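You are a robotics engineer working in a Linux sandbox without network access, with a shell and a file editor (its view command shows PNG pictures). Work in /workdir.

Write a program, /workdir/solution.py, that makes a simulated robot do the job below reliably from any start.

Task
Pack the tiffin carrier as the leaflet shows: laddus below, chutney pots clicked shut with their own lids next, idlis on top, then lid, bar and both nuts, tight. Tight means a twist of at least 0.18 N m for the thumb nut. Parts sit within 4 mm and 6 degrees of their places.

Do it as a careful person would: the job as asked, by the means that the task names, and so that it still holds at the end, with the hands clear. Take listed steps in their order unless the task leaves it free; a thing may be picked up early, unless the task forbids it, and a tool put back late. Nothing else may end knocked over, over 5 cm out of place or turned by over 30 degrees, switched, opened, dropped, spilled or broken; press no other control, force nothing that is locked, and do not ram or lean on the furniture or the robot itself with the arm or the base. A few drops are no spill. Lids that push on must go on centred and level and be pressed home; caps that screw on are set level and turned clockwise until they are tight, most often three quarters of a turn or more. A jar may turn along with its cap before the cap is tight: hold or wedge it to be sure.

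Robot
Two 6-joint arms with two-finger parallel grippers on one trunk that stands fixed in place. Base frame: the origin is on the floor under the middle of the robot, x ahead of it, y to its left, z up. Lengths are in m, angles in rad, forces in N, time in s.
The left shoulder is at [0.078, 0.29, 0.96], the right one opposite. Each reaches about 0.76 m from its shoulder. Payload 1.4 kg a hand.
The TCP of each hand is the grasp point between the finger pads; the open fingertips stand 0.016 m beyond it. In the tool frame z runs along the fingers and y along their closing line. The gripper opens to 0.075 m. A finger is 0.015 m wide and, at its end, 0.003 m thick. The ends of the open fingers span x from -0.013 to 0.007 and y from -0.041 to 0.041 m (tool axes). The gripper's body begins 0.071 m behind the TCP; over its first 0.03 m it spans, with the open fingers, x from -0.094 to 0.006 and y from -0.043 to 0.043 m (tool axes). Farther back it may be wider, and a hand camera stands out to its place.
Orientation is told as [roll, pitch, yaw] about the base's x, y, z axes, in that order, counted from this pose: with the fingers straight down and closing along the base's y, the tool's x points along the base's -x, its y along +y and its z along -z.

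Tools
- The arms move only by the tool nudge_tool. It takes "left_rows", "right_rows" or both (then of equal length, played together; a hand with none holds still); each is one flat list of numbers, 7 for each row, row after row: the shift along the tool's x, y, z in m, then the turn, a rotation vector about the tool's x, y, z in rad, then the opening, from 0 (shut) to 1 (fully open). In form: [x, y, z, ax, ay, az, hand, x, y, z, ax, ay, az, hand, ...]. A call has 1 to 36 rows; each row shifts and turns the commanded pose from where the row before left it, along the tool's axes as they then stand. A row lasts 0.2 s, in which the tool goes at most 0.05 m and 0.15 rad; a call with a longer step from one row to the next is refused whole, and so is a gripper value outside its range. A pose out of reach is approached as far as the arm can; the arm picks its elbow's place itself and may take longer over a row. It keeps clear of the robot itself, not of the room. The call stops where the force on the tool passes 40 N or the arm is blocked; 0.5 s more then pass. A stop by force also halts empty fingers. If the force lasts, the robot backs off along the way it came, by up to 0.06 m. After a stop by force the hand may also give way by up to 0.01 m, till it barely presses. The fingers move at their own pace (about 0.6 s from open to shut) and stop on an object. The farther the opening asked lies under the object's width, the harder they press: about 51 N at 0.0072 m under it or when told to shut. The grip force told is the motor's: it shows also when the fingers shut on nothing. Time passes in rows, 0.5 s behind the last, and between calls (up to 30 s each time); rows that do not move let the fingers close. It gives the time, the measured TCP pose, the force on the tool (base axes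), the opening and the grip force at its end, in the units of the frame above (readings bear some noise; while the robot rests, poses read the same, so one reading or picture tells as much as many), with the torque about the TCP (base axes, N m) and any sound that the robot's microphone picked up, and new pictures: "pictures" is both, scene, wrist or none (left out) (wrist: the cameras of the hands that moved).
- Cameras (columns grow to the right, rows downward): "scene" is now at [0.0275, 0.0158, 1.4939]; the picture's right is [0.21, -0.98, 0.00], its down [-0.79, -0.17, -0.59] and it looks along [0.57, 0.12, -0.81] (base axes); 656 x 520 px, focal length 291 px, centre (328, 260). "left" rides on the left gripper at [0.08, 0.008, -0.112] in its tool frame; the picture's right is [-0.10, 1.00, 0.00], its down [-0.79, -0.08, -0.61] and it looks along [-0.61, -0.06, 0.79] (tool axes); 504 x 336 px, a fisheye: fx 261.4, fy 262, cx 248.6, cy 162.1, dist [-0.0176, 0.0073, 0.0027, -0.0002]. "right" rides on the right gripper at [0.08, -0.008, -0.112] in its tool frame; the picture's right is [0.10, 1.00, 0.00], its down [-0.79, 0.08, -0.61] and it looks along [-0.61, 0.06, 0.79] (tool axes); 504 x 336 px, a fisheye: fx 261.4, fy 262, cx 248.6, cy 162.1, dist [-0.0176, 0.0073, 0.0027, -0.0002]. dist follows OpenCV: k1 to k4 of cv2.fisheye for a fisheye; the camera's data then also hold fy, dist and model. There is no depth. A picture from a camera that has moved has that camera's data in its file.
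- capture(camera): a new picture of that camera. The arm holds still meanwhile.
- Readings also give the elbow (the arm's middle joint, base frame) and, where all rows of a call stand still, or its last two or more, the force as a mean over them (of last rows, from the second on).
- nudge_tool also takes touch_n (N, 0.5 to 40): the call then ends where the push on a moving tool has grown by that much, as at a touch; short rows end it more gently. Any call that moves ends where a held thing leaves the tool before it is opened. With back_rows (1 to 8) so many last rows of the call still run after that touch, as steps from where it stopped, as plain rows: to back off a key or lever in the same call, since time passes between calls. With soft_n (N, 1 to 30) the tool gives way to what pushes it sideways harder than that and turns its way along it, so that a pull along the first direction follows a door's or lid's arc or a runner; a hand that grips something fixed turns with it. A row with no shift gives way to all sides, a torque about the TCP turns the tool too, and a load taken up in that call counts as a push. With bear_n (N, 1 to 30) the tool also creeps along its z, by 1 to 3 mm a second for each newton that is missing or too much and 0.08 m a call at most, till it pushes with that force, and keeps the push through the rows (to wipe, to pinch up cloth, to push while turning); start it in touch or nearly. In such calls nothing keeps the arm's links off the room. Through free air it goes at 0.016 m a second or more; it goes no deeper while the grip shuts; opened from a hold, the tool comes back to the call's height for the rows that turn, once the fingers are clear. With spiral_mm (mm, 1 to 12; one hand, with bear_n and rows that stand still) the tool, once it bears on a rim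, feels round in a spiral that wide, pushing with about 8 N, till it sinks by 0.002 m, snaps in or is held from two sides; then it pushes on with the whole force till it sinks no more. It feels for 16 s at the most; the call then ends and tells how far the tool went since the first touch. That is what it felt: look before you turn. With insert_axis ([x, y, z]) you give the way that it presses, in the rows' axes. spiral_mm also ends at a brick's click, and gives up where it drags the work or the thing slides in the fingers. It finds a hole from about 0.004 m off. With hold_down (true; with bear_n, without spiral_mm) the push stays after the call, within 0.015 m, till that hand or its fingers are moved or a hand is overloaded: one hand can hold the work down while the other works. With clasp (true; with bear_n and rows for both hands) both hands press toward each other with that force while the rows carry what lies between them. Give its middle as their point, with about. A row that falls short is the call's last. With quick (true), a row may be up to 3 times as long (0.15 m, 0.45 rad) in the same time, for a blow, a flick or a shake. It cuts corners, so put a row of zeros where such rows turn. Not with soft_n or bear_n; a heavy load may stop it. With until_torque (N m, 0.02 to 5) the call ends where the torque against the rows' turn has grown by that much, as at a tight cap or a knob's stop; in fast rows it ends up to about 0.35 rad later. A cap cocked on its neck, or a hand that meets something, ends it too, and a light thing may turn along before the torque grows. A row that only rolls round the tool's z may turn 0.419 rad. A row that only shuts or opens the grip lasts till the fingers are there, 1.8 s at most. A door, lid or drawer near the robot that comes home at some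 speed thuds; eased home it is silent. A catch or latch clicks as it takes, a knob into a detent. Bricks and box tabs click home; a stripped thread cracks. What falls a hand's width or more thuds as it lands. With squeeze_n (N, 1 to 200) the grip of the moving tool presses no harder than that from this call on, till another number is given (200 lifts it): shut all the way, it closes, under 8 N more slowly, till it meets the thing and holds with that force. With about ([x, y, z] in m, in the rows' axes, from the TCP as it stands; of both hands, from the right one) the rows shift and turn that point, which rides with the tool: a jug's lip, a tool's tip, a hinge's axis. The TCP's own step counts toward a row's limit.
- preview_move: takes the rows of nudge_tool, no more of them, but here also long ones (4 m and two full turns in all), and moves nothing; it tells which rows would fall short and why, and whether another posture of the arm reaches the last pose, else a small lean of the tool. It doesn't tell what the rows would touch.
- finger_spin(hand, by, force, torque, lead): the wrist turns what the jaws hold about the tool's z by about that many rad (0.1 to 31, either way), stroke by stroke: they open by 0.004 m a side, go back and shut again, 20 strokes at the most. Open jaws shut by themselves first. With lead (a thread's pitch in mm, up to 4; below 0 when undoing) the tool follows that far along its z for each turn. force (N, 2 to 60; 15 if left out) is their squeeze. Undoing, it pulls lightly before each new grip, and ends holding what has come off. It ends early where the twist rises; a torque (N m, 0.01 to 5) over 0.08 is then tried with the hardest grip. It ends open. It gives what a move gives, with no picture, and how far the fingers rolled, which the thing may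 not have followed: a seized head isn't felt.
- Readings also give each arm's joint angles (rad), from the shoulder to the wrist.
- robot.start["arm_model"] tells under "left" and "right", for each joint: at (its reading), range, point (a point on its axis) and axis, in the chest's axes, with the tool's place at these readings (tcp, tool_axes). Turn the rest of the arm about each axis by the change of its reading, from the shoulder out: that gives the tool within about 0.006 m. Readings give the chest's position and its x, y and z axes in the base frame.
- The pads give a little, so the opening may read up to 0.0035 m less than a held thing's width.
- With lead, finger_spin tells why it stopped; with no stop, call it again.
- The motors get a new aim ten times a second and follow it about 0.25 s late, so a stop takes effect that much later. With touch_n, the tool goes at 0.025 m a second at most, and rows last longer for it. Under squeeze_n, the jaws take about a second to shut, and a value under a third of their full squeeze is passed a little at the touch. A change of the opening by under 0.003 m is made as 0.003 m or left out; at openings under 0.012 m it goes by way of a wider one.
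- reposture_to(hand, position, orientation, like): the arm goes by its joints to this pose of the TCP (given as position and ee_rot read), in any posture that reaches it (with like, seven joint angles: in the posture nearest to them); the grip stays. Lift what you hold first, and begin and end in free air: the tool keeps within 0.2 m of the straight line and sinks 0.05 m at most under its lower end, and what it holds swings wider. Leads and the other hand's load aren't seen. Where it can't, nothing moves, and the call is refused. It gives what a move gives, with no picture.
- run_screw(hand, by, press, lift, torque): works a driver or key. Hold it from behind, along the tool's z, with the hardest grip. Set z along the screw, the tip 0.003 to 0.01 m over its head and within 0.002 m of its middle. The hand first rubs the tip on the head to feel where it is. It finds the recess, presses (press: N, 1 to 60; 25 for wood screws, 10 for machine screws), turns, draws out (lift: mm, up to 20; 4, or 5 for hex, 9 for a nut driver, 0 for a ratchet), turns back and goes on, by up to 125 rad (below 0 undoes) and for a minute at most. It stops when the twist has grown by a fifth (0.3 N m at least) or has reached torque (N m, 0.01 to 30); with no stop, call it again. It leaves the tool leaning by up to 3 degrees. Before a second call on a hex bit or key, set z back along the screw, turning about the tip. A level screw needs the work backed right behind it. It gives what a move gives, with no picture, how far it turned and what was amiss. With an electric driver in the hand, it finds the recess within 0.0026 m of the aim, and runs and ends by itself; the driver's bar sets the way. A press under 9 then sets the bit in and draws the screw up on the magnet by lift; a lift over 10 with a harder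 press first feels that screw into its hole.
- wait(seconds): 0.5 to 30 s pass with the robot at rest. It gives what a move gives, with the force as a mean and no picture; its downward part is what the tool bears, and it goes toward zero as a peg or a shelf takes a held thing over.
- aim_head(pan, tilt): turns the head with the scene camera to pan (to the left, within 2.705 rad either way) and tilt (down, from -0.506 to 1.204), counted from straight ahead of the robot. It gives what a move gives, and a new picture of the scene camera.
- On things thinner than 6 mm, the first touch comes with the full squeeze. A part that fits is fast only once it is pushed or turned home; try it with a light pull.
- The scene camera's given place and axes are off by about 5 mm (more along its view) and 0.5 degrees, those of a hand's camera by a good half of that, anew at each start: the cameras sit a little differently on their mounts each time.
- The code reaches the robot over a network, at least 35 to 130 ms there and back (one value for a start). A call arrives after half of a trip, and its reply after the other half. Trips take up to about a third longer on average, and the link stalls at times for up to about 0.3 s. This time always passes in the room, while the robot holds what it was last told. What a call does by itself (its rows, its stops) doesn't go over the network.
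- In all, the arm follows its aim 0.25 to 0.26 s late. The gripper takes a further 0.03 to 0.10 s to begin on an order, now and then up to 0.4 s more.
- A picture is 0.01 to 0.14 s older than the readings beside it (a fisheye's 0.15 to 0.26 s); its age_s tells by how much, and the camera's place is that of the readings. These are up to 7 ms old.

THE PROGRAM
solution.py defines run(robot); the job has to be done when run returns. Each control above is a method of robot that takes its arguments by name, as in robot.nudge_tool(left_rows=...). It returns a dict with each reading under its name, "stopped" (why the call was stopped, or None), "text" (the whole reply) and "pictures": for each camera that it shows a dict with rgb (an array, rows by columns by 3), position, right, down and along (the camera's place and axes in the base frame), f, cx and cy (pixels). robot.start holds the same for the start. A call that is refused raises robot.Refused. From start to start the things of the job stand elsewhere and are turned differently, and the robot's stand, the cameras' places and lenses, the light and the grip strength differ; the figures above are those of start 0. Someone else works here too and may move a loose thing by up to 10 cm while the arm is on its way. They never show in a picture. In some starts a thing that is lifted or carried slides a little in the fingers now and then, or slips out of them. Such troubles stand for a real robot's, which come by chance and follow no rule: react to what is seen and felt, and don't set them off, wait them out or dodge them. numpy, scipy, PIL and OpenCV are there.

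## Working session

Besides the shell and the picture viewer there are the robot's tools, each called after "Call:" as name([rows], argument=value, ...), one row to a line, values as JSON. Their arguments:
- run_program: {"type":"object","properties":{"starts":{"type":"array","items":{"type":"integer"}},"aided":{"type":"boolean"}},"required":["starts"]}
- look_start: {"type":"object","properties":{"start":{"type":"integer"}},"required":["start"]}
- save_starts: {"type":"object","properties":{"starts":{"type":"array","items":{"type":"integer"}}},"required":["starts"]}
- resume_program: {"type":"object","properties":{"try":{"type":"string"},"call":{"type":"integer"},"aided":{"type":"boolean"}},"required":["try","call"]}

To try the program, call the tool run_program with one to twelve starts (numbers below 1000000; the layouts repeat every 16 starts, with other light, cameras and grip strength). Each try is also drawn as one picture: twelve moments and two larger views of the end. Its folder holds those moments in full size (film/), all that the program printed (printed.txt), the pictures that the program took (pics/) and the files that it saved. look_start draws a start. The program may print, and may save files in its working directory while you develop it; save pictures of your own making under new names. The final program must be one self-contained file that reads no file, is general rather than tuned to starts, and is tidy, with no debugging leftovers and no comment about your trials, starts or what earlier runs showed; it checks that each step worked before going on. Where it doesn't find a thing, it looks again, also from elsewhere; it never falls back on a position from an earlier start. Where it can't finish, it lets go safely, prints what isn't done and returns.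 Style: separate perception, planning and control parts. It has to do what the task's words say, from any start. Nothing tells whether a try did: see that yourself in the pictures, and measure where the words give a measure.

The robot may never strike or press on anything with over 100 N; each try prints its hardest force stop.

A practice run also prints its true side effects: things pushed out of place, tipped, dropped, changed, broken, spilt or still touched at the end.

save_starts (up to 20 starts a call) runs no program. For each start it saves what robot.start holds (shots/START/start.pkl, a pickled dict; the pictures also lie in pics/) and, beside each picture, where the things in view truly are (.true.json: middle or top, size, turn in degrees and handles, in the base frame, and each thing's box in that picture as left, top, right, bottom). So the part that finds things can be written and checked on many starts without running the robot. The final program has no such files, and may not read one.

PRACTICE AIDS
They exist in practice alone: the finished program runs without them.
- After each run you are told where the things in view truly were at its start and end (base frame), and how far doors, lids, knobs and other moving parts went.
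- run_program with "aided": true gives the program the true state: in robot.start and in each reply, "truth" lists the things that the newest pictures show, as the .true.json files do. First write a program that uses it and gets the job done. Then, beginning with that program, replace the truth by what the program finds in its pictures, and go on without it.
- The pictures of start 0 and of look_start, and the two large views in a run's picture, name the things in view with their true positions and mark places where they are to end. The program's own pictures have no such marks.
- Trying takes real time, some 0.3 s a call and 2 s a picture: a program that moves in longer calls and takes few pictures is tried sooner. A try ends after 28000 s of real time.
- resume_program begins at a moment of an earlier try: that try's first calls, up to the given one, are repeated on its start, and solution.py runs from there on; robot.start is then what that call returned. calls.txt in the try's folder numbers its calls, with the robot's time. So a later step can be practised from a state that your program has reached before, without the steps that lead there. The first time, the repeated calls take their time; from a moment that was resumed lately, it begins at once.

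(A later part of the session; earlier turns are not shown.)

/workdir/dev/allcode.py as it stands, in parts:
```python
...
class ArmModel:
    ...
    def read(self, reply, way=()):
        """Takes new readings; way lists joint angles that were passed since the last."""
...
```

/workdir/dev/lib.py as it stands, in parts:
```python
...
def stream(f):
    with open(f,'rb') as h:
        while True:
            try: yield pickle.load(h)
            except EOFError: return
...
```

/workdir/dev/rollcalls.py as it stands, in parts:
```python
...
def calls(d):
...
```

```bash
cd /workdir && grep "TRUE" runs/036_start48/log.txt | tail -4 | cut -c1-330; awk '/STEP 20/,/STEP 22/' runs/036_start48/log.txt | grep -v pulse | cut -c1-230 | head -110
```

```text
[484] TRUE frame [405.  86.] -65.0| tin(1,-0,z9,y-1) tin(1,-0,z54,y0) tin(4,-27,z102,y22) laddu(33,19,z4,t34) laddu(20,-30,z7,t23) idli(32,-41,z108) laddu(-28,-24,z9,t17) idli(-14,-59,z108) laddu(-17,20,z10,t14) pot(-25,-0,z60) pot(26,-0,z60)
[512] TRUE frame [405.  86.] -65.0| tin(1,-0,z9,y-1) tin(0,0,z54,y0) tin(4,-27,z102,y22) laddu(33,19,z4,t33) idli(17,0,z108) laddu(20,-30,z7,t23) idli(32,-41,z108) laddu(-28,-24,z8,t17) idli(-14,-59,z108) laddu(-17,20,z10,t13) pot(-26,0,z60) pot(26,-0,z60)
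[534] TRUE frame [405.  86.] -65.0| tin(1,-0,z9,y-1) tin(0,0,z54,y0) tin(4,-27,z102,y22) laddu(33,19,z4,t33) idli(17,0,z108) laddu(20,-30,z7,t23) idli(32,-41,z108) laddu(-28,-24,z8,t17) idli(-14,-59,z108) laddu(-17,20,z10,t13) idli(-27,-15,z108) pot(-26,0,z60) pot(26,-0,z60)
[634] TRUE frame [405.  86.] -65.0| tin(1,-0,z9,y-1) tin(0,0,z54,y0) tin(4,-27,z102,y22) lid(4,-27,z147,y23) laddu(33,19,z4,t33) idli(17,0,z108) laddu(20,-30,z7,t24) idli(32,-41,z108) laddu(-28,-24,z8,t18) idli(-14,-59,z108) laddu(-17,20,z10,t13) idli(-26,-14,z108) pot(-26,0,z60) pot(26,-0,z60)
[534] STEP 20 the lid
[535]   move r 24 [ 212. -301. 1002.] err [ 1.9 -0.6  1.6] 0.9deg dq [-1. -6. -6. -4.  3.  1.] bend 1.69 F [-0.7, -0.2, -0.6] w 42.9
[536]   move l 21 [467. 558. 803.] err [ 0.4  1.3 -1.5] 0.1deg dq [-2.  8. -9.  2. -2. -1.] bend 0.78 F [0.2, -0.1, -0.2] w 12.1
[538] look l cam 1.0mm 0.10deg tra:94 lid:95
[539]   move l 7 [465. 556. 770.] err [-1.2 -1.3 -0.7] 0.4deg dq [ 1.  2. -0.  6.  0.  1.] bend 0.84 F [4.5, 3.2, -0.5] w 48.2
[542] look l cam 0.1mm 0.10deg tra:97 lid:93
[544]   move l 7 [468. 558. 802.] err [ 1.5  0.6 -1.2] 0.1deg dq [  0.   9. -11.   2.  -1.   0.] bend 0.78 F [7.5, 3.9, -0.3] w 34.3
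[545] look l cam 0.2mm 0.03deg tra:97 lid:87(0.4,0.1)
[546]   move l 28 [374. 152. 966.] err [-1.1  0.2 -0.1] 0.2deg dq [-1. -5.  7. -3. -4. -2.] bend 1.28 F [1.5, -0.7, -0.7] w 34.3
[547] look l cam 0.6mm 0.04deg tra:100 idl:81(0.9,0.1) div:88(0.9,0.1) lid:82(0.3,0.3)
[548]   move l 11 [376.  71. 960.] err [ 0.5 -0.6  3.6] 0.4deg dq [ 1. -4. -9.  5.  1.  2.] bend 1.07 F [2.7, -2.6, 0.8] w 34.3
[549] look l cam 0.7mm 0.12deg tra:100 tra:100 div:78 lid:83(0.3,0.1)
[550]   move l 5 [376.  70. 951.] err [ 0.2 -0.1  4.2] 0.6deg dq [-1. -9. -3.  2. -3. -1.] bend 1.13 F [-0.3, -0.4, -0.3] w 34.3
[551] look l cam 0.5mm 0.06deg tra:100 tra:100 div:85 lid:84(0.1,0.1)
[553] look l cam 0.4mm 0.06deg tra:100 tra:100 lid:81(0.2,0.2)
[554]   move l 8 [377.  70. 935.] err [ 0.9 -0.4  0.6] 0.3deg dq [-1. -1. -1. -3. -0. -0.] bend 1.13 F [-1.8, -0.1, -2.5] w 34.3
[554]   DIP lid [ 0.4  0.1 -8. ] frame unseen 0.00
[555] look l cam 0.4mm 0.06deg tra:100 tra:100 lid:87(0.1,0.2)
[556]   move l 6 [377.  70. 919.] err [ 0.6 -0.5  3.1] 0.6deg dq [-0. -8. -1. -1. -0.  1.] bend 1.22 F [2.7, -2.4, 0.4] w 34.3
[557] look l cam 0.1mm 0.06deg tra:97 lid:84(0.1,0.3)
[562]   move l 4 [378.  70. 911.] err [ 1.1 -0.4  5.6] 0.3deg dq [  0.  -4. -17.  15.   3.   1.] bend 1.24 F [2.8, -3.2, 2.6] w 34.3
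[562]   LEAVE lid [-1.2 -0.5  2.6 -3.1  4.5  0.7]
[565]   move l 9 [379.  71. 962.] err [1.3 0.9 2.5] 0.5deg dq [-4. -6. -1. -1. -1. -1.] bend 1.06 F [1.0, -1.2, 0.5] w 44.4
[566] look l cam 0.8mm 0.12deg tra:100 fra:78 bar!20 lid:96(3.2,0.6)
[566]   APPROVE lid [-0.2 -0.5  3.1 -1.7 10.2 -6.1] 0.96
[566] the lid does not sit right
[567]   move l 12 [378.  72. 952.] err [ 1.5 -0.3  4. ] 0.6deg dq [-1. -5. -8.  2.  0. -2.] bend 1.13 F [1.9, -1.1, 0.9] w 44.4
[569] look l cam 0.3mm 0.11deg tra:100 fra:64 bar!20 lid:80(1.0,0.6)
[570]   move l 7 [377.  72. 913.] err [-0.2 -0.   0.7] 0.2deg dq [-1. -3.  2. -1. -3. -2.] bend 1.25 F [1.8, -2.0, 0.2] w 44.4
[572] look l cam 0.3mm 0.05deg tra:100 fra:57 bar!19 lid:75
[574]   move l 10 [376.  73. 960.] err [-0.4  0.7  0.8] 0.0deg dq [-1. -3.  1.  2. -0. -1.] bend 1.08 F [-0.6, 0.0, -0.8] w 34.3
[575] look l cam 0.4mm 0.05deg tra:100 div:83 lid:79(0.9,0.5)
[576]   move l 10 [296.  74. 968.] err [-0.6  0.4  1.5] 0.3deg dq [-0. -7.  2.  1. -2. -2.] bend 1.39 F [0.6, 1.2, -1.2] w 34.3
[577] look l cam 0.3mm 0.05deg div:100 lid:77(0.1,0.1)
[578]   move l 10 [375.  76. 955.] err [-0.8  2.8 -1.2] 0.6deg dq [-5. -3.  9.  0. -0.  4.] bend 1.10 F [-0.6, 1.1, -1.5] w 34.3
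[579] look l cam 0.7mm 0.16deg tra:100 div:68 lid:76(0.3,0.1)
[581]   move l 4 [376.  73. 947.] err [-0.  -0.1  0.3] 0.1deg dq [-0. -1.  1. -1. -1.  1.] bend 1.15 F [-1.9, 1.9, -2.7] w 34.3
[582] look l cam 0.2mm 0.06deg tra:100 div:82 lid:76(0.2,0.2)
[583]   move l 8 [377.  73. 934.] err [ 1.1 -0.5  0.1] 0.3deg dq [-1.  0. -1. -4. -1.  0.] bend 1.15 F [-0.1, 0.8, -1.2] w 34.3
[583]   DIP lid [ 0.4 -0.2 -8.5] frame unseen 0.00
[584] look l cam 0.2mm 0.05deg tra:100 bar!24 div:81 lid:76(0.3,0.1)
[585]   move l 5 [378.  74. 915.] err [ 1.3 -0.  -0.6] 0.1deg dq [-2.  3. -2. -2.  0. -2.] bend 1.24 F [0.6, -0.2, -2.0] w 34.3
[586] look l cam 0.2mm 0.02deg tra:93 bar!20 lid:64(0.7,0.6)
[589]   move l 4 [378.  73. 912.] err [ 0.7 -0.5  7.2] 0.9deg dq [ -2. -15.  -6.   6.  -5.   1.] bend 1.27 F [-0.1, -0.4, 1.4] w 34.3
[589]   LEAVE lid [-1.3  0.1  4.2  2.9 15.1  1.8]
[589] the lid does not go all the way down
[590]   move l 10 [379.  72. 955.] err [ 1.3 -0.6 -0.3] 0.2deg dq [-0.  2. -2. -4.  0.  0.] bend 1.12 F [3.0, -0.9, 0.1] w 34.3
[592]   move l 39 [467. 559. 799.] err [-0.5  0.1 -3.9] 0.2deg dq [-1.  7.  2. -5.  0.  0.] bend 0.73 F [-2.0, -0.8, -0.9] w 34.3
[593] look l cam 0.8mm 0.10deg tra:96 fra!0 div:68 lid:93(0.3,0.4)
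[594]   move l 6 [465. 558. 773.] err [-2.2 -1.4 -2.5] 0.2deg dq [  1.  -5.  21. -12.   1.  -1.] bend 0.81 F [-7.2, -4.6, -1.8] w 34.3
[595] look l cam 0.4mm 0.07deg tra:98 lid:93(0.2,0.1)
[597]   move l 4 [467. 561. 769.] err [0.5 2.  2.4] 0.4deg dq [-3. -4. -3.  0. -0.  2.] bend 0.80 F [5.7, 4.2, -1.2] w 34.3
[600]   move l 9 [466. 560. 818.] err [-1.  -1.5 -1.4] 0.5deg dq [2. 1. 4. 1. 2. 6.] bend 0.72 F [8.3, 5.5, 0.6] w 44.4
[600]   LOCATE lid
[601]   move l 33 [429. 520. 861.] err [-0.6 -0.5 -0.4] 0.4deg dq [ 0. -2.  4. -1.  2.  8.] bend 1.58 F [1.5, 1.1, -1.0] w 44.4
[602] look l cam 0.9mm 0.08deg tra:100 lid:94
[603]   move l 28 [467. 558. 806.] err [ 0.2 -0.2  1.4] 0.3deg dq [ 1. -4.  1. -0.  3.  5.] bend 0.78 F [-5.0, -2.8, -1.5] w 44.4
[605] look l cam 0.1mm 0.09deg tra:97 lid:97
[606]   move l 7 [464. 558. 765.] err [-2.9 -0.9 -5.8] 0.5deg dq [ -2.   5.  14. -10.  -2.  -5.] bend 0.84 F [-4.3, -1.4, -1.5] w 47.3
[609] look l cam 0.5mm 0.05deg tra:97 lid:92
[611]   move l 7 [467. 558. 806.] err [ 0.6  0.4 -0.7] 0.2deg dq [ -0.   8. -12.   7.  -2.  -1.] bend 0.77 F [6.1, 3.1, -1.1] w 34.3
[612] look l cam 0.2mm 0.04deg tra:96 lid:90(0.3,0.3)
[613]   move l 28 [378. 152. 970.] err [1.4 0.2 2.4] 0.6deg dq [-3. -4. -4. -2. -2. -2.] bend 1.27 F [0.5, 0.3, -2.2] w 34.3
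[614] look l cam 0.6mm 0.06deg tra:100 div:81 lid:84(0.4,0.2)
[615]   move l 10 [377.  71. 960.] err [ 0.4 -0.3  3.2] 0.4deg dq [ 0. -3. -8.  6. -1. -3.] bend 1.08 F [1.1, -0.6, 0.8] w 34.3
[616] look l cam 0.5mm 0.07deg tra:100 tra:100 div:73 lid:82(0.5,0.2)
[617]   move l 5 [377.  70. 951.] err [ 0.5 -0.9  3.2] 0.3deg dq [  0.  -0. -12.   8.  -3.  -1.] bend 1.13 F [-0.1, 0.7, -1.1] w 34.3
[618] look l cam 0.4mm 0.05deg tra:100 tra:100 div:85 lid:83(0.3,0.4)
[622] look l cam 0.3mm 0.06deg tra:100 tra:100 lid:75(0.3,0.4)
[623]   move l 8 [378.  70. 935.] err [ 1.7 -0.7  0.1] 0.4deg dq [-2.  0. -1. -6. -2. -1.] bend 1.13 F [1.5, -0.3, -0.8] w 34.3
[623]   DIP lid [ 1.1 -0.4 -8.5] frame unseen 0.00
[624] look l cam 0.4mm 0.05deg tra:100 tra:100 div:81 lid:96(0.2,0.5)
[625]   move l 5 [378.  70. 919.] err [ 1.2 -1.   2. ] 0.3deg dq [ -1.   2. -10.   5.  -2.   1.] bend 1.22 F [3.4, -2.3, 1.4] w 34.3
[626] look l cam 0.4mm 0.02deg tra:97 tra:100 lid:88(0.5,0.2)
[630]   move l 4 [378.  70. 912.] err [ 1.  -0.7  5. ] 0.4deg dq [  1.  -4. -15.  13.   2.  -1.] bend 1.24 F [2.4, -1.3, 1.9] w 34.3
[630]   LEAVE lid [-1.4 -0.1  2.  -2.7  5.2 -1.7]
[633]   move l 9 [378.  71. 960.] err [ 0.1  1.  -0. ] 0.2deg dq [-2. -2.  2. -0. -1. -5.] bend 1.07 F [2.3, -1.5, -0.1] w 44.4
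[634] look l cam 1.0mm 0.09deg tra:100 tra:100 fra:67(0.9,0.1) bar!22 lid:97(2.3,0.3)
[634]   APPROVE lid [-1.6  0.1  1.8 -5.2  2.4  3.3] 0.97
[634] CHECKPOINT 20
[634] TRUE frame [405.  86.] -65.0| tin(1,-0,z9,y-1) tin(0,0,z54,y0) tin(4,-27,z102,y22) lid(4,-27,z147,y23) laddu(33,19,z4,t33) idli(17,0,z108) laddu(20,-30,z7,t24) idli(32,-41,z108) laddu(-28,-24,z8,t18) idli(-14,-59,z108) laddu
[634] STEP 21 the bar
[635]   move l 23 [140. 480. 988.] err [-0.4 -0.  -1.9] 0.3deg dq [ 2.  1.  7. -6.  4. -2.] bend 1.62 F [0.9, 0.4, -1.0] w 44.4
[635] the right hand cannot reach that far
[635] the right hand cannot reach that far
[635] the right hand cannot reach that far
[635] the right hand cannot reach that far
[635] the right hand cannot reach that far
[635] the right hand cannot reach that far
[635] the right hand cannot reach that far
[636]   move r 3 [ 211. -300. 1001.] err [1.3 0.1 1. ] 0.3deg dq [ 1.  0. -5. -0.  0.  0.] bend 1.70 F [1.0, -0.2, 0.9] w 42.9
[637]   move l 2 [140. 480. 989.] err [-0.3  0.4 -0.7] 0.2deg dq [ 0.  0.  2. -3.  2. -2.] bend 1.62 F [-1.1, -0.4, -0.3] w 44.4
[638] look s cam 0.6mm 0.03deg tra:100 tra:100 nut:78 nut:78 div!35(1.2,0.2) lid:71(1.2,0.2)
```

```bash
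sleep 20; cat /tmp/food.txt
```

```text
laddu own 44 true mean [0.08 0.14] sd [0.91 0.84] >3: 0 >4: 0 tilt>6: 0 est-true mean [-0.07  0.06] sd [0.62 0.73]
laddu four 44 true mean [0.23 0.43] sd [0.96 1.04] >3: 1 >4: 0 tilt>6: 0 est-true mean [-0.23 -0.39] sd [0.54 0.71]
laddu bar 44 true mean [0.48 0.45] sd [0.95 0.94] >3: 1 >4: 0 tilt>6: 0
laddu run down 44 true mean [0.64 0.91] sd [0.88 1.37] >3: 4 >4: 1 tilt>6: 3
laddu end 44 true mean [0.45 0.75] sd [1.12 1.33] >3: 3 >4: 1 tilt>6: 6
idli own 44 true mean [-0.29 -0.5 ] sd [1.04 1.52] >3: 5 >4: 2 tilt>6: 0 est-true mean [0.39 0.57] sd [0.87 1.59]
idli four 44 true mean [-0.32 -0.48] sd [1.18 1.43] >3: 4 >4: 2 tilt>6: 0 est-true mean [0.38 0.23] sd [0.72 1.48]
idli bar 44 true mean [-0.3  -0.41] sd [1.23 1.39] >3: 4 >4: 2 tilt>6: 0
idli run down 44 true mean [-0.09 -0.55] sd [1.15 1.39] >3: 4 >4: 1 tilt>6: 0
idli end 44 true mean [ 0.   -0.56] sd [1.09 1.55] >3: 4 >4: 3 tilt>6: 0
036_start12 l1.1/0.6/2.5 l1.4/2.4/3.4 l0.6/1.1/2.6 l1.1/1.1/1.7 i2.1/2.1/2.0 i2.0/2.0/1.7 i1.1/1.1/0.9 i2.4/2.4/2.3 
036_start14 l2.0/1.2/1.6 l1.4/1.1/1.1 l1.2/2.0/2.3 l0.9/0.9/1.1 i1.2/2.0/2.7 i1.4/1.0/1.0 i2.3/3.5/3.5 i1.3/1.3/0.3 
036_start21 l0.3/0.3/1.4 l0.3/0.3/0.7 l1.1/2.0/2.0 l0.9/0.9/0.9 i1.2/1.2/1.4 i1.2/1.2/0.7 i1.2/1.2/2.2 i1.2/1.2/0.4 
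036_start23 l1.4/2.5/1.1 l0.9/3.6/2.5 l0.9/1.8/2.0 l1.4/1.4/1.4 i1.5/1.5/0.6 i0.9/1.9/1.4 i1.1/1.1/1.1 i2.2/2.2/1.1 
036_start32 l2.3/2.1/2.1 l1.0/1.2/1.9 l1.4/1.8/2.7 l0.6/0.6/1.1 i0.6/1.5/1.9 i1.4/1.4/1.8 i4.1/4.1/4.1 i1.5/1.5/0.6 BAD
036_start34 l1.3/1.3/1.1 l1.9/2.2/2.5 l1.1/1.1/1.9 l1.5/1.5/1.1 i1.9/0.9/2.6 i0.1/0.1/0.3 i1.5/1.5/1.7 i0.1/0.1/1.1 
036_start38 l0.7/0.7/1.8 l2.6/2.6/4.8 l0.8/0.8/2.5 l1.6/1.6/1.6 i3.5/2.5/2.0 i2.6/2.6/2.6 i0.7/0.7/1.2 i0.8/0.8/0.8 BAD
036_start40 l1.6/1.9/3.2 l0.6/1.6/2.8 l0.6/0.6/1.4 l0.6/0.6/1.0 i3.6/3.6/4.0 i1.1/1.4/1.4 i2.1/2.1/2.3 i2.4/2.4/2.0 BAD
036_start44 l1.5/0.9/0.3 l1.5/1.5/1.7 l0.8/0.8/0.3 l0.3/0.3/0.3 i0.8/0.8/2.2 i1.7/1.7/0.8 i1.7/1.7/2.8 i2.3/2.3/1.1 
036_start46 l1.1/1.1/1.9 l1.1/1.1/2.2 l0.7/0.7/1.5 l1.3/1.3/1.3 i0.9/0.3/1.4 i0.9/0.3/0.9 i2.2/2.5/1.4 i4.3/4.3/4.5 BAD
036_start61 l1.3/1.3/1.6 l1.4/1.5/1.1 l0.4/1.3/1.6 l1.5/1.5/1.0 i0.8/1.8/1.6 i2.2/0.8/1.9 i3.0/2.7/2.3 i0.8/0.8/0.6 
```

```bash
cd /workdir && export OMP_NUM_THREADS=1 OPENBLAS_NUM_THREADS=1; awk '/STEP 17/,/STEP 18/' runs/036_start48/log.txt | grep -v pulse | cut -c1-230 | head -50; python3 - <<'E'
exec(open('/workdir/dev/lib.py').read())
for n,name,kw,r in stream('/workdir/runs/036_start48/calls.pkl'):
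    if 451<=n<=484:
        T=r.get('truth') or []
        print(n,name,r['clock'],r.get('right_ft_force'),[(x['name'][:6],x['centre'],x['yaw'],x['tilt']) for x in T if x['name'] in('tiffin frame',) or x['name']=='divided tin' and x['centre'][2]>.85])
    if n>484: break
E
```

```text
[451] STEP 17 idli 2
[452]   move r 21 [ 499. -118.  804.] err [ 0.3 -0.4  1.4] 0.2deg dq [-1. -4.  2. -1.  1.  0.] bend 1.09 F [-1.6, -1.1, -0.3] w 42.9
[454] look r cam 0.8mm 0.07deg tra:100 idl:93 idl:90 bar:93
[455]   move r 7 [ 499. -115.  771.] err [0.6 2.1 2.4] 0.2deg dq [ 3. -3. -5.  3.  0.  4.] bend 1.11 F [4.0, 1.6, -0.4] w 52.8
[459] look r cam 0.5mm 0.04deg tra:94 idl:87 idl:97 bar:90
[461]   move r 7 [ 498. -118.  804.] err [-0.8 -0.7 -0.2] 0.0deg dq [-1. -4.  8. -4.  0. -0.] bend 1.08 F [2.3, 0.7, -0.5] w 37.2
[462] look r cam 0.3mm 0.03deg tra:97 idl:100(0.2,0.3) idl:100 bar:95
[463]   move r 20 [403.  65. 924.] err [-0.8 -0.9 -1.7] 0.2deg dq [ -1.  -8.  22. -11.  -3.   0.] bend 0.46 F [0.2, 0.4, -1.1] w 37.2
[464] look r cam 1.1mm 0.11deg fra:89 idl:79(0.1,0.1) idl:82 div:78 div:96
[466]   move r 10 [406.  67. 888.] err [1.8 0.5 6.2] 0.7deg dq [-2. -9. -7.  3.  1. -0.] bend 0.65 F [0.6, 1.1, 1.2] w 37.2
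[467] look r cam 0.2mm 0.10deg fra:100 div:69(1.6,0.2) div:97
[476]   move r 4 [406.  68. 872.] err [ 0.6  0.6 -0.8] 0.2deg dq [-1.  2. -0. -3. -2. -1.] bend 0.68 F [-5.7, -5.3, -2.1] w 35.2
[476]   LEAVE idli [0.4 0.7 4.3 2.5 0.6 1.3]
[479]   move r 10 [407.  68. 919.] err [-0.1 -0.3 -5. ] 0.7deg dq [ 0. 13. -4.  3.  0. -3.] bend 0.40 F [-5.1, -6.0, -4.2] w 42.5
[480] look r cam 0.5mm 0.10deg fra:77(0.9,0.5) idl!0(0.9,0.4) idl!0 pot:86(0.8,0.4) div:91(0.8,0.5)
[480]   LOCATE idli
[481]   move r 26 [387.  62. 939.] err [-0.4 -0.3 -0.8] 0.2deg dq [-1.  1.  2.  0. -3. -1.] bend 0.73 F [-2.0, -1.8, -2.4] w 43.3
[482] look r cam 1.2mm 0.11deg tra:82 tra:100 fra!0 idl!26 idl:73 idl:93 idl!33 bar:73 nut:83 nut:62 div!0
[483]   move r 22 [ 338.   17. 1002.] err [0.1 1.2 0. ] 0.1deg dq [  2.   7. -10.   6.   1.   2.] bend 1.02 F [4.6, 3.9, 1.6] w 43.3
[484] look r cam 0.9mm 0.21deg tra:100 fra!11 idl:59(0.8,0.0) idl:100 idl!0 bar:90 div!20 pot!33
[484]   APPROVE idli [-0.7 -0.3 -0.  -0.   0.  -0. ] 0.59
[484] CHECKPOINT 17
[484] TRUE frame [405.  86.] -65.0| tin(1,-0,z9,y-1) tin(1,-0,z54,y0) tin(4,-27,z102,y22) laddu(33,19,z4,t34) laddu(20,-30,z7,t23) idli(32,-41,z108) laddu(-28,-24,z9,t17) idli(-14,-59,z108) laddu(-17,20,z10,t14) pot(-25,-0,z60) po
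[484] STEP 18 idli 3Traceback (most recent call last):
  File "<stdin>", line 5, in <module>
KeyError: 'clock'
```

```bash
cd /workdir && export OMP_NUM_THREADS=1 OPENBLAS_NUM_THREADS=1; awk '/STEP 17/,/STEP 18/' runs/036_start48/log.txt | sed -n 10,32p | cut -c1-200; python3 - <<'E'
exec(open('/workdir/dev/lib.py').read())
import cv2
ims=[]
for n,name,kw,r in stream('/workdir/runs/036_start48/calls.pkl'):
    if 462<=n<=484:
        T=r.get('truth') or []
        print(n,name,r.get('clock'),r.get('right_ft_force'),r.get('right_grip_width'),[(x['name'][:6],x['centre'],x['yaw'],x['tilt']) for x in T if x['name'] in('tiffin frame',) or x['name'] in('divided tin','idli') and x['centre'][2]>.84])
        if r.get('pictures'): ims+= [p['rgb'] for p in r['pictures'].values()]
    if n>484: break
ims=ims[1:7]
while len(ims)<6: ims.append(ims[0]*0)
cv2.imwrite('/workdir/dev/v.png',np.vstack([np.hstack(ims[:3]),np.hstack(ims[3:6])])[...,::-1])
E
```

```text
[459] look r cam 0.5mm 0.04deg tra:94 idl:87 idl:97 bar:90
[461]   move r 7 [ 498. -118.  804.] err [-0.8 -0.7 -0.2] 0.0deg dq [-1. -4.  8. -4.  0. -0.] bend 1.08 F [2.3, 0.7, -0.5] w 37.2
[462] look r cam 0.3mm 0.03deg tra:97 idl:100(0.2,0.3) idl:100 bar:95
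[463]   move r 20 [403.  65. 924.] err [-0.8 -0.9 -1.7] 0.2deg dq [ -1.  -8.  22. -11.  -3.   0.] bend 0.46 F [0.2, 0.4, -1.1] w 37.2
[464] look r cam 1.1mm 0.11deg fra:89 idl:79(0.1,0.1) idl:82 div:78 div:96
[465]      pulse [-3.2  0.  -4.4 -4.3  2.8 -3. ] got [-5.8 -0.1 -0.9 -6.   3.1 -3.3]
[465]   settle True 1 pulses [ 2.6  0.5  1.5 -0.5 -3.4 -0.6] -> [-0.7  1.4  0.8 -2.8  3.9  1.7]
[466]   move r 10 [406.  67. 888.] err [1.8 0.5 6.2] 0.7deg dq [-2. -9. -7.  3.  1. -0.] bend 0.65 F [0.6, 1.1, 1.2] w 37.2
[467] look r cam 0.2mm 0.10deg fra:100 div:69(1.6,0.2) div:97
[468]      pulse [ 0.  13.8  6.7 -7.5 -4.5  0. ] got [ 1.7 21.   9.2 -8.4 -6.4 -0.3]
[469]      pulse [ 0.  -6.9 -4.5  2.7  3.7  0. ] got [-1.3 -1.9 -8.8  6.9  0.2 -0.6]
[470]      pulse [ 0.  -2.9  0.   0.   0.  -9.6] got [  0.   -3.4   9.   -0.3  -0.7 -12.2]
[471]      pulse [ 0.  -2.3 -3.8 -3.9  0.   0. ] got [ 1.1 -7.3 -3.6  1.7  1.4 -0.1]
[472]      pulse [ 0.   5.3  0.  -6.1  0.   0. ] got [ 1.2  0.7  3.  -9.3  1.   0.6]
[473]      pulse [0.  3.1 1.2 0.  2.1 0. ] got [ 0.8  1.2 12.6 -1.6  2.2  0.3]
[474]      pulse [ 0.  -2.7 -4.2 -3.4  0.  -8.5] got [ 0.5 -2.9 -1.9 -2.8 -0.6 -3.6]
[475]      pulse [ 0.   0.  -1.2 -2.2  3.3  0. ] got [ 0.5 -0.5  1.  -0.9  5.6  1.3]
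[475]   settle True 8 pulses [-1.4 -0.2 -8.6 -6.4 12.8 -0.8] -> [  0.5   0.7   0.3   7.8   9.5 -17.2]
[476]   move r 4 [406.  68. 872.] err [ 0.6  0.6 -0.8] 0.2deg dq [-1.  2. -0. -3. -2. -1.] bend 0.68 F [-5.7, -5.3, -2.1] w 35.2
[476]   settle True 0 pulses [-0.6 -0.6  0.7 -2.5  0.  -1.3] -> [-0.6 -0.6  0.7 -2.5  0.  -1.3]
[476]   LEAVE idli [0.4 0.7 4.3 2.5 0.6 1.3]
[479]   move r 10 [407.  68. 919.] err [-0.1 -0.3 -5. ] 0.7deg dq [ 0. 13. -4.  3.  0. -3.] bend 0.40 F [-5.1, -6.0, -4.2] w 42.5
[480] look r cam 0.5mm 0.10deg fra:77(0.9,0.5) idl!0(0.9,0.4) idl!0 pot:86(0.8,0.4) div:91(0.8,0.5)
462 capture None None None [('tiffin', [0.411, 0.105, 0.831], -44.0, 0), ('divide', [0.41, 0.105, 0.863], -45.0, 0), ('idli', [0.378, 0.104, 0.856], -125.0, 0)]
463 nudge_tool 951.5 [0.2, 0.4, -1.1] 0.0372 [('tiffin', [0.411, 0.105, 0.831], -44.0, 0), ('divide', [0.41, 0.105, 0.863], -45.0, 0), ('idli', [0.408, 0.072, 0.911], -110.0, 1), ('idli', [0.378, 0.104, 0.856], -125.0, 0)]
464 capture None None None [('tiffin', [0.411, 0.105, 0.831], -44.0, 0), ('divide', [0.41, 0.105, 0.863], -45.0, 0), ('idli', [0.408, 0.072, 0.911], -110.0, 1), ('idli', [0.378, 0.104, 0.856], -125.0, 0)]
465 nudge_tool 953.0 [0.2, 0.3, 0.3] 0.0372 [('tiffin', [0.411, 0.105, 0.831], -44.0, 0), ('divide', [0.41, 0.105, 0.863], -45.0, 0), ('idli', [0.412, 0.071, 0.911], -110.0, 1), ('idli', [0.378, 0.104, 0.856], -125.0, 0)]
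466 nudge_tool 956.2 [0.6, 1.1, 1.2] 0.0372 [('tiffin', [0.411, 0.105, 0.831], -44.0, 0), ('divide', [0.41, 0.105, 0.863], -45.0, 0), ('idli', [0.413, 0.074, 0.875], -110.0, 2), ('idli', [0.378, 0.104, 0.856], -125.0, 0)]
467 capture None None None [('tiffin', [0.411, 0.105, 0.831], -44.0, 0), ('divide', [0.41, 0.105, 0.863], -45.0, 0), ('idli', [0.413, 0.074, 0.875], -110.0, 2), ('idli', [0.378, 0.104, 0.856], -125.0, 0)]
468 nudge_tool 957.6 [1.1, 1.9, -1.2] 0.0372 [('tiffin', [0.411, 0.105, 0.831], -44.0, 0), ('divide', [0.411, 0.105, 0.863], -45.0, 0), ('idli', [0.411, 0.073, 0.861], -110.0, 1), ('idli', [0.378, 0.103, 0.856], -125.0, 0)]
469 nudge_tool 958.8 [5.1, 6.1, 1.8] 0.0372 [('tiffin', [0.411, 0.105, 0.831], -44.0, 0), ('divide', [0.411, 0.105, 0.863], -45.0, 0), ('idli', [0.411, 0.074, 0.864], -110.0, 1), ('idli', [0.378, 0.103, 0.856], -125.0, 0)]
470 nudge_tool 960.1 [6.4, 6.7, 3.2] 0.0372 [('tiffin', [0.411, 0.105, 0.831], -44.0, 0), ('divide', [0.411, 0.105, 0.863], -45.0, 0), ('idli', [0.411, 0.072, 0.864], -109.0, 1), ('idli', [0.378, 0.103, 0.856], -125.0, 0)]
471 nudge_tool 961.3 [-1.6, -1.2, -0.4] 0.0372 [('tiffin', [0.411, 0.105, 0.831], -44.0, 0), ('divide', [0.411, 0.105, 0.863], -45.0, 0), ('idli', [0.411, 0.073, 0.868], -109.0, 1), ('idli', [0.378, 0.103, 0.856], -125.0, 0)]
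472 nudge_tool 962.4 [3.3, 3.5, 0.6] 0.0372 [('tiffin', [0.411, 0.105, 0.831], -44.0, 0), ('divide', [0.411, 0.105, 0.863], -45.0, 0), ('idli', [0.412, 0.074, 0.868], -109.0, 1), ('idli', [0.378, 0.103, 0.856], -125.0, 0)]
473 nudge_tool 963.6 [-4.9, -5.1, -2.4] 0.0372 [('tiffin', [0.411, 0.105, 0.831], -44.0, 0), ('divide', [0.411, 0.104, 0.863], -45.0, 0), ('idli', [0.41, 0.071, 0.863], -109.0, 1), ('idli', [0.378, 0.103, 0.856], -125.0, 0)]
474 nudge_tool 964.7 [0.8, 0.0, 0.0] 0.0372 [('tiffin', [0.411, 0.105, 0.831], -44.0, 0), ('divide', [0.411, 0.104, 0.863], -45.0, 0), ('idli', [0.412, 0.073, 0.865], -109.0, 1), ('idli', [0.378, 0.103, 0.856], -125.0, 0)]
475 nudge_tool 965.9 [2.0, 3.0, 1.1] 0.0372 [('tiffin', [0.411, 0.105, 0.831], -44.0, 0), ('divide', [0.411, 0.104, 0.863], -45.0, 0), ('idli', [0.412, 0.072, 0.866], -109.0, 1), ('idli', [0.378, 0.103, 0.856], -125.0, 0)]
476 nudge_tool 968.5 [-5.7, -5.3, -2.1] 0.0352 [('tiffin', [0.411, 0.105, 0.831], -44.0, 0), ('divide', [0.411, 0.104, 0.863], -45.0, 0), ('idli', [0.413, 0.074, 0.857], -111.0, 4), ('idli', [0.378, 0.103, 0.856], -125.0, 0)]
477 nudge_tool 969.2 [-6.4, -4.8, -3.4] 0.0354 [('tiffin', [0.411, 0.105, 0.831], -44.0, 0), ('divide', [0.411, 0.104, 0.863], -45.0, 0), ('idli', [0.413, 0.074, 0.857], -111.0, 4), ('idli', [0.378, 0.103, 0.856], -125.0, 0)]
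478 nudge_tool 970.4 [-3.6, -4.5, -1.8] 0.0425 [('tiffin', [0.411, 0.105, 0.831], -44.0, 0), ('divide', [0.41, 0.106, 0.868], -45.0, 6), ('idli', [0.412, 0.075, 0.859], -109.0, 6), ('idli', [0.374, 0.108, 0.864], -125.0, 6)]
479 nudge_tool 973.6 [-5.1, -6.0, -4.2] 0.0425 [('tiffin', [0.411, 0.105, 0.831], -44.0, 0), ('divide', [0.409, 0.104, 0.911], -45.0, 5), ('idli', [0.411, 0.073, 0.902], -109.0, 5), ('idli', [0.373, 0.107, 0.907], -125.0, 5)]
480 capture None None None [('tiffin', [0.411, 0.105, 0.831], -44.0, 0), ('divide', [0.409, 0.104, 0.911], -45.0, 5), ('idli', [0.411, 0.073, 0.902], -109.0, 5), ('idli', [0.373, 0.106, 0.907], -125.0, 5)]
481 nudge_tool 980.5 [-2.0, -1.8, -2.4] 0.0433 [('tiffin', [0.405, 0.086, 0.831], -65.0, 0), ('divide', [0.382, 0.071, 0.866], -43.0, 0), ('idli', [0.381, 0.04, 0.859], -111.0, 0), ('idli', [0.346, 0.074, 0.859], -109.0, 0)]
482 capture None None None [('tiffin', [0.405, 0.086, 0.831], -65.0, 0), ('divide', [0.382, 0.071, 0.866], -43.0, 0), ('idli', [0.381, 0.04, 0.859], -111.0, 0), ('idli', [0.346, 0.074, 0.859], -109.0, 0)]
483 nudge_tool 986.5 [4.6, 3.9, 1.6] 0.0433 [('tiffin', [0.405, 0.086, 0.831], -65.0, 0), ('divide', [0.382, 0.071, 0.866], -43.0, 0), ('idli', [0.381, 0.04, 0.859], -111.0, 0), ('idli', [0.346, 0.074, 0.859], -109.0, 0)]
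484 capture None None None [('tiffin', [0.405, 0.086, 0.831], -65.0, 0), ('divide', [0.382, 0.071, 0.866], -43.0, 0), ('idli', [0.381, 0.04, 0.859], -111.0, 0), ('idli', [0.346, 0.074, 0.859], -109.0, 0)]
```

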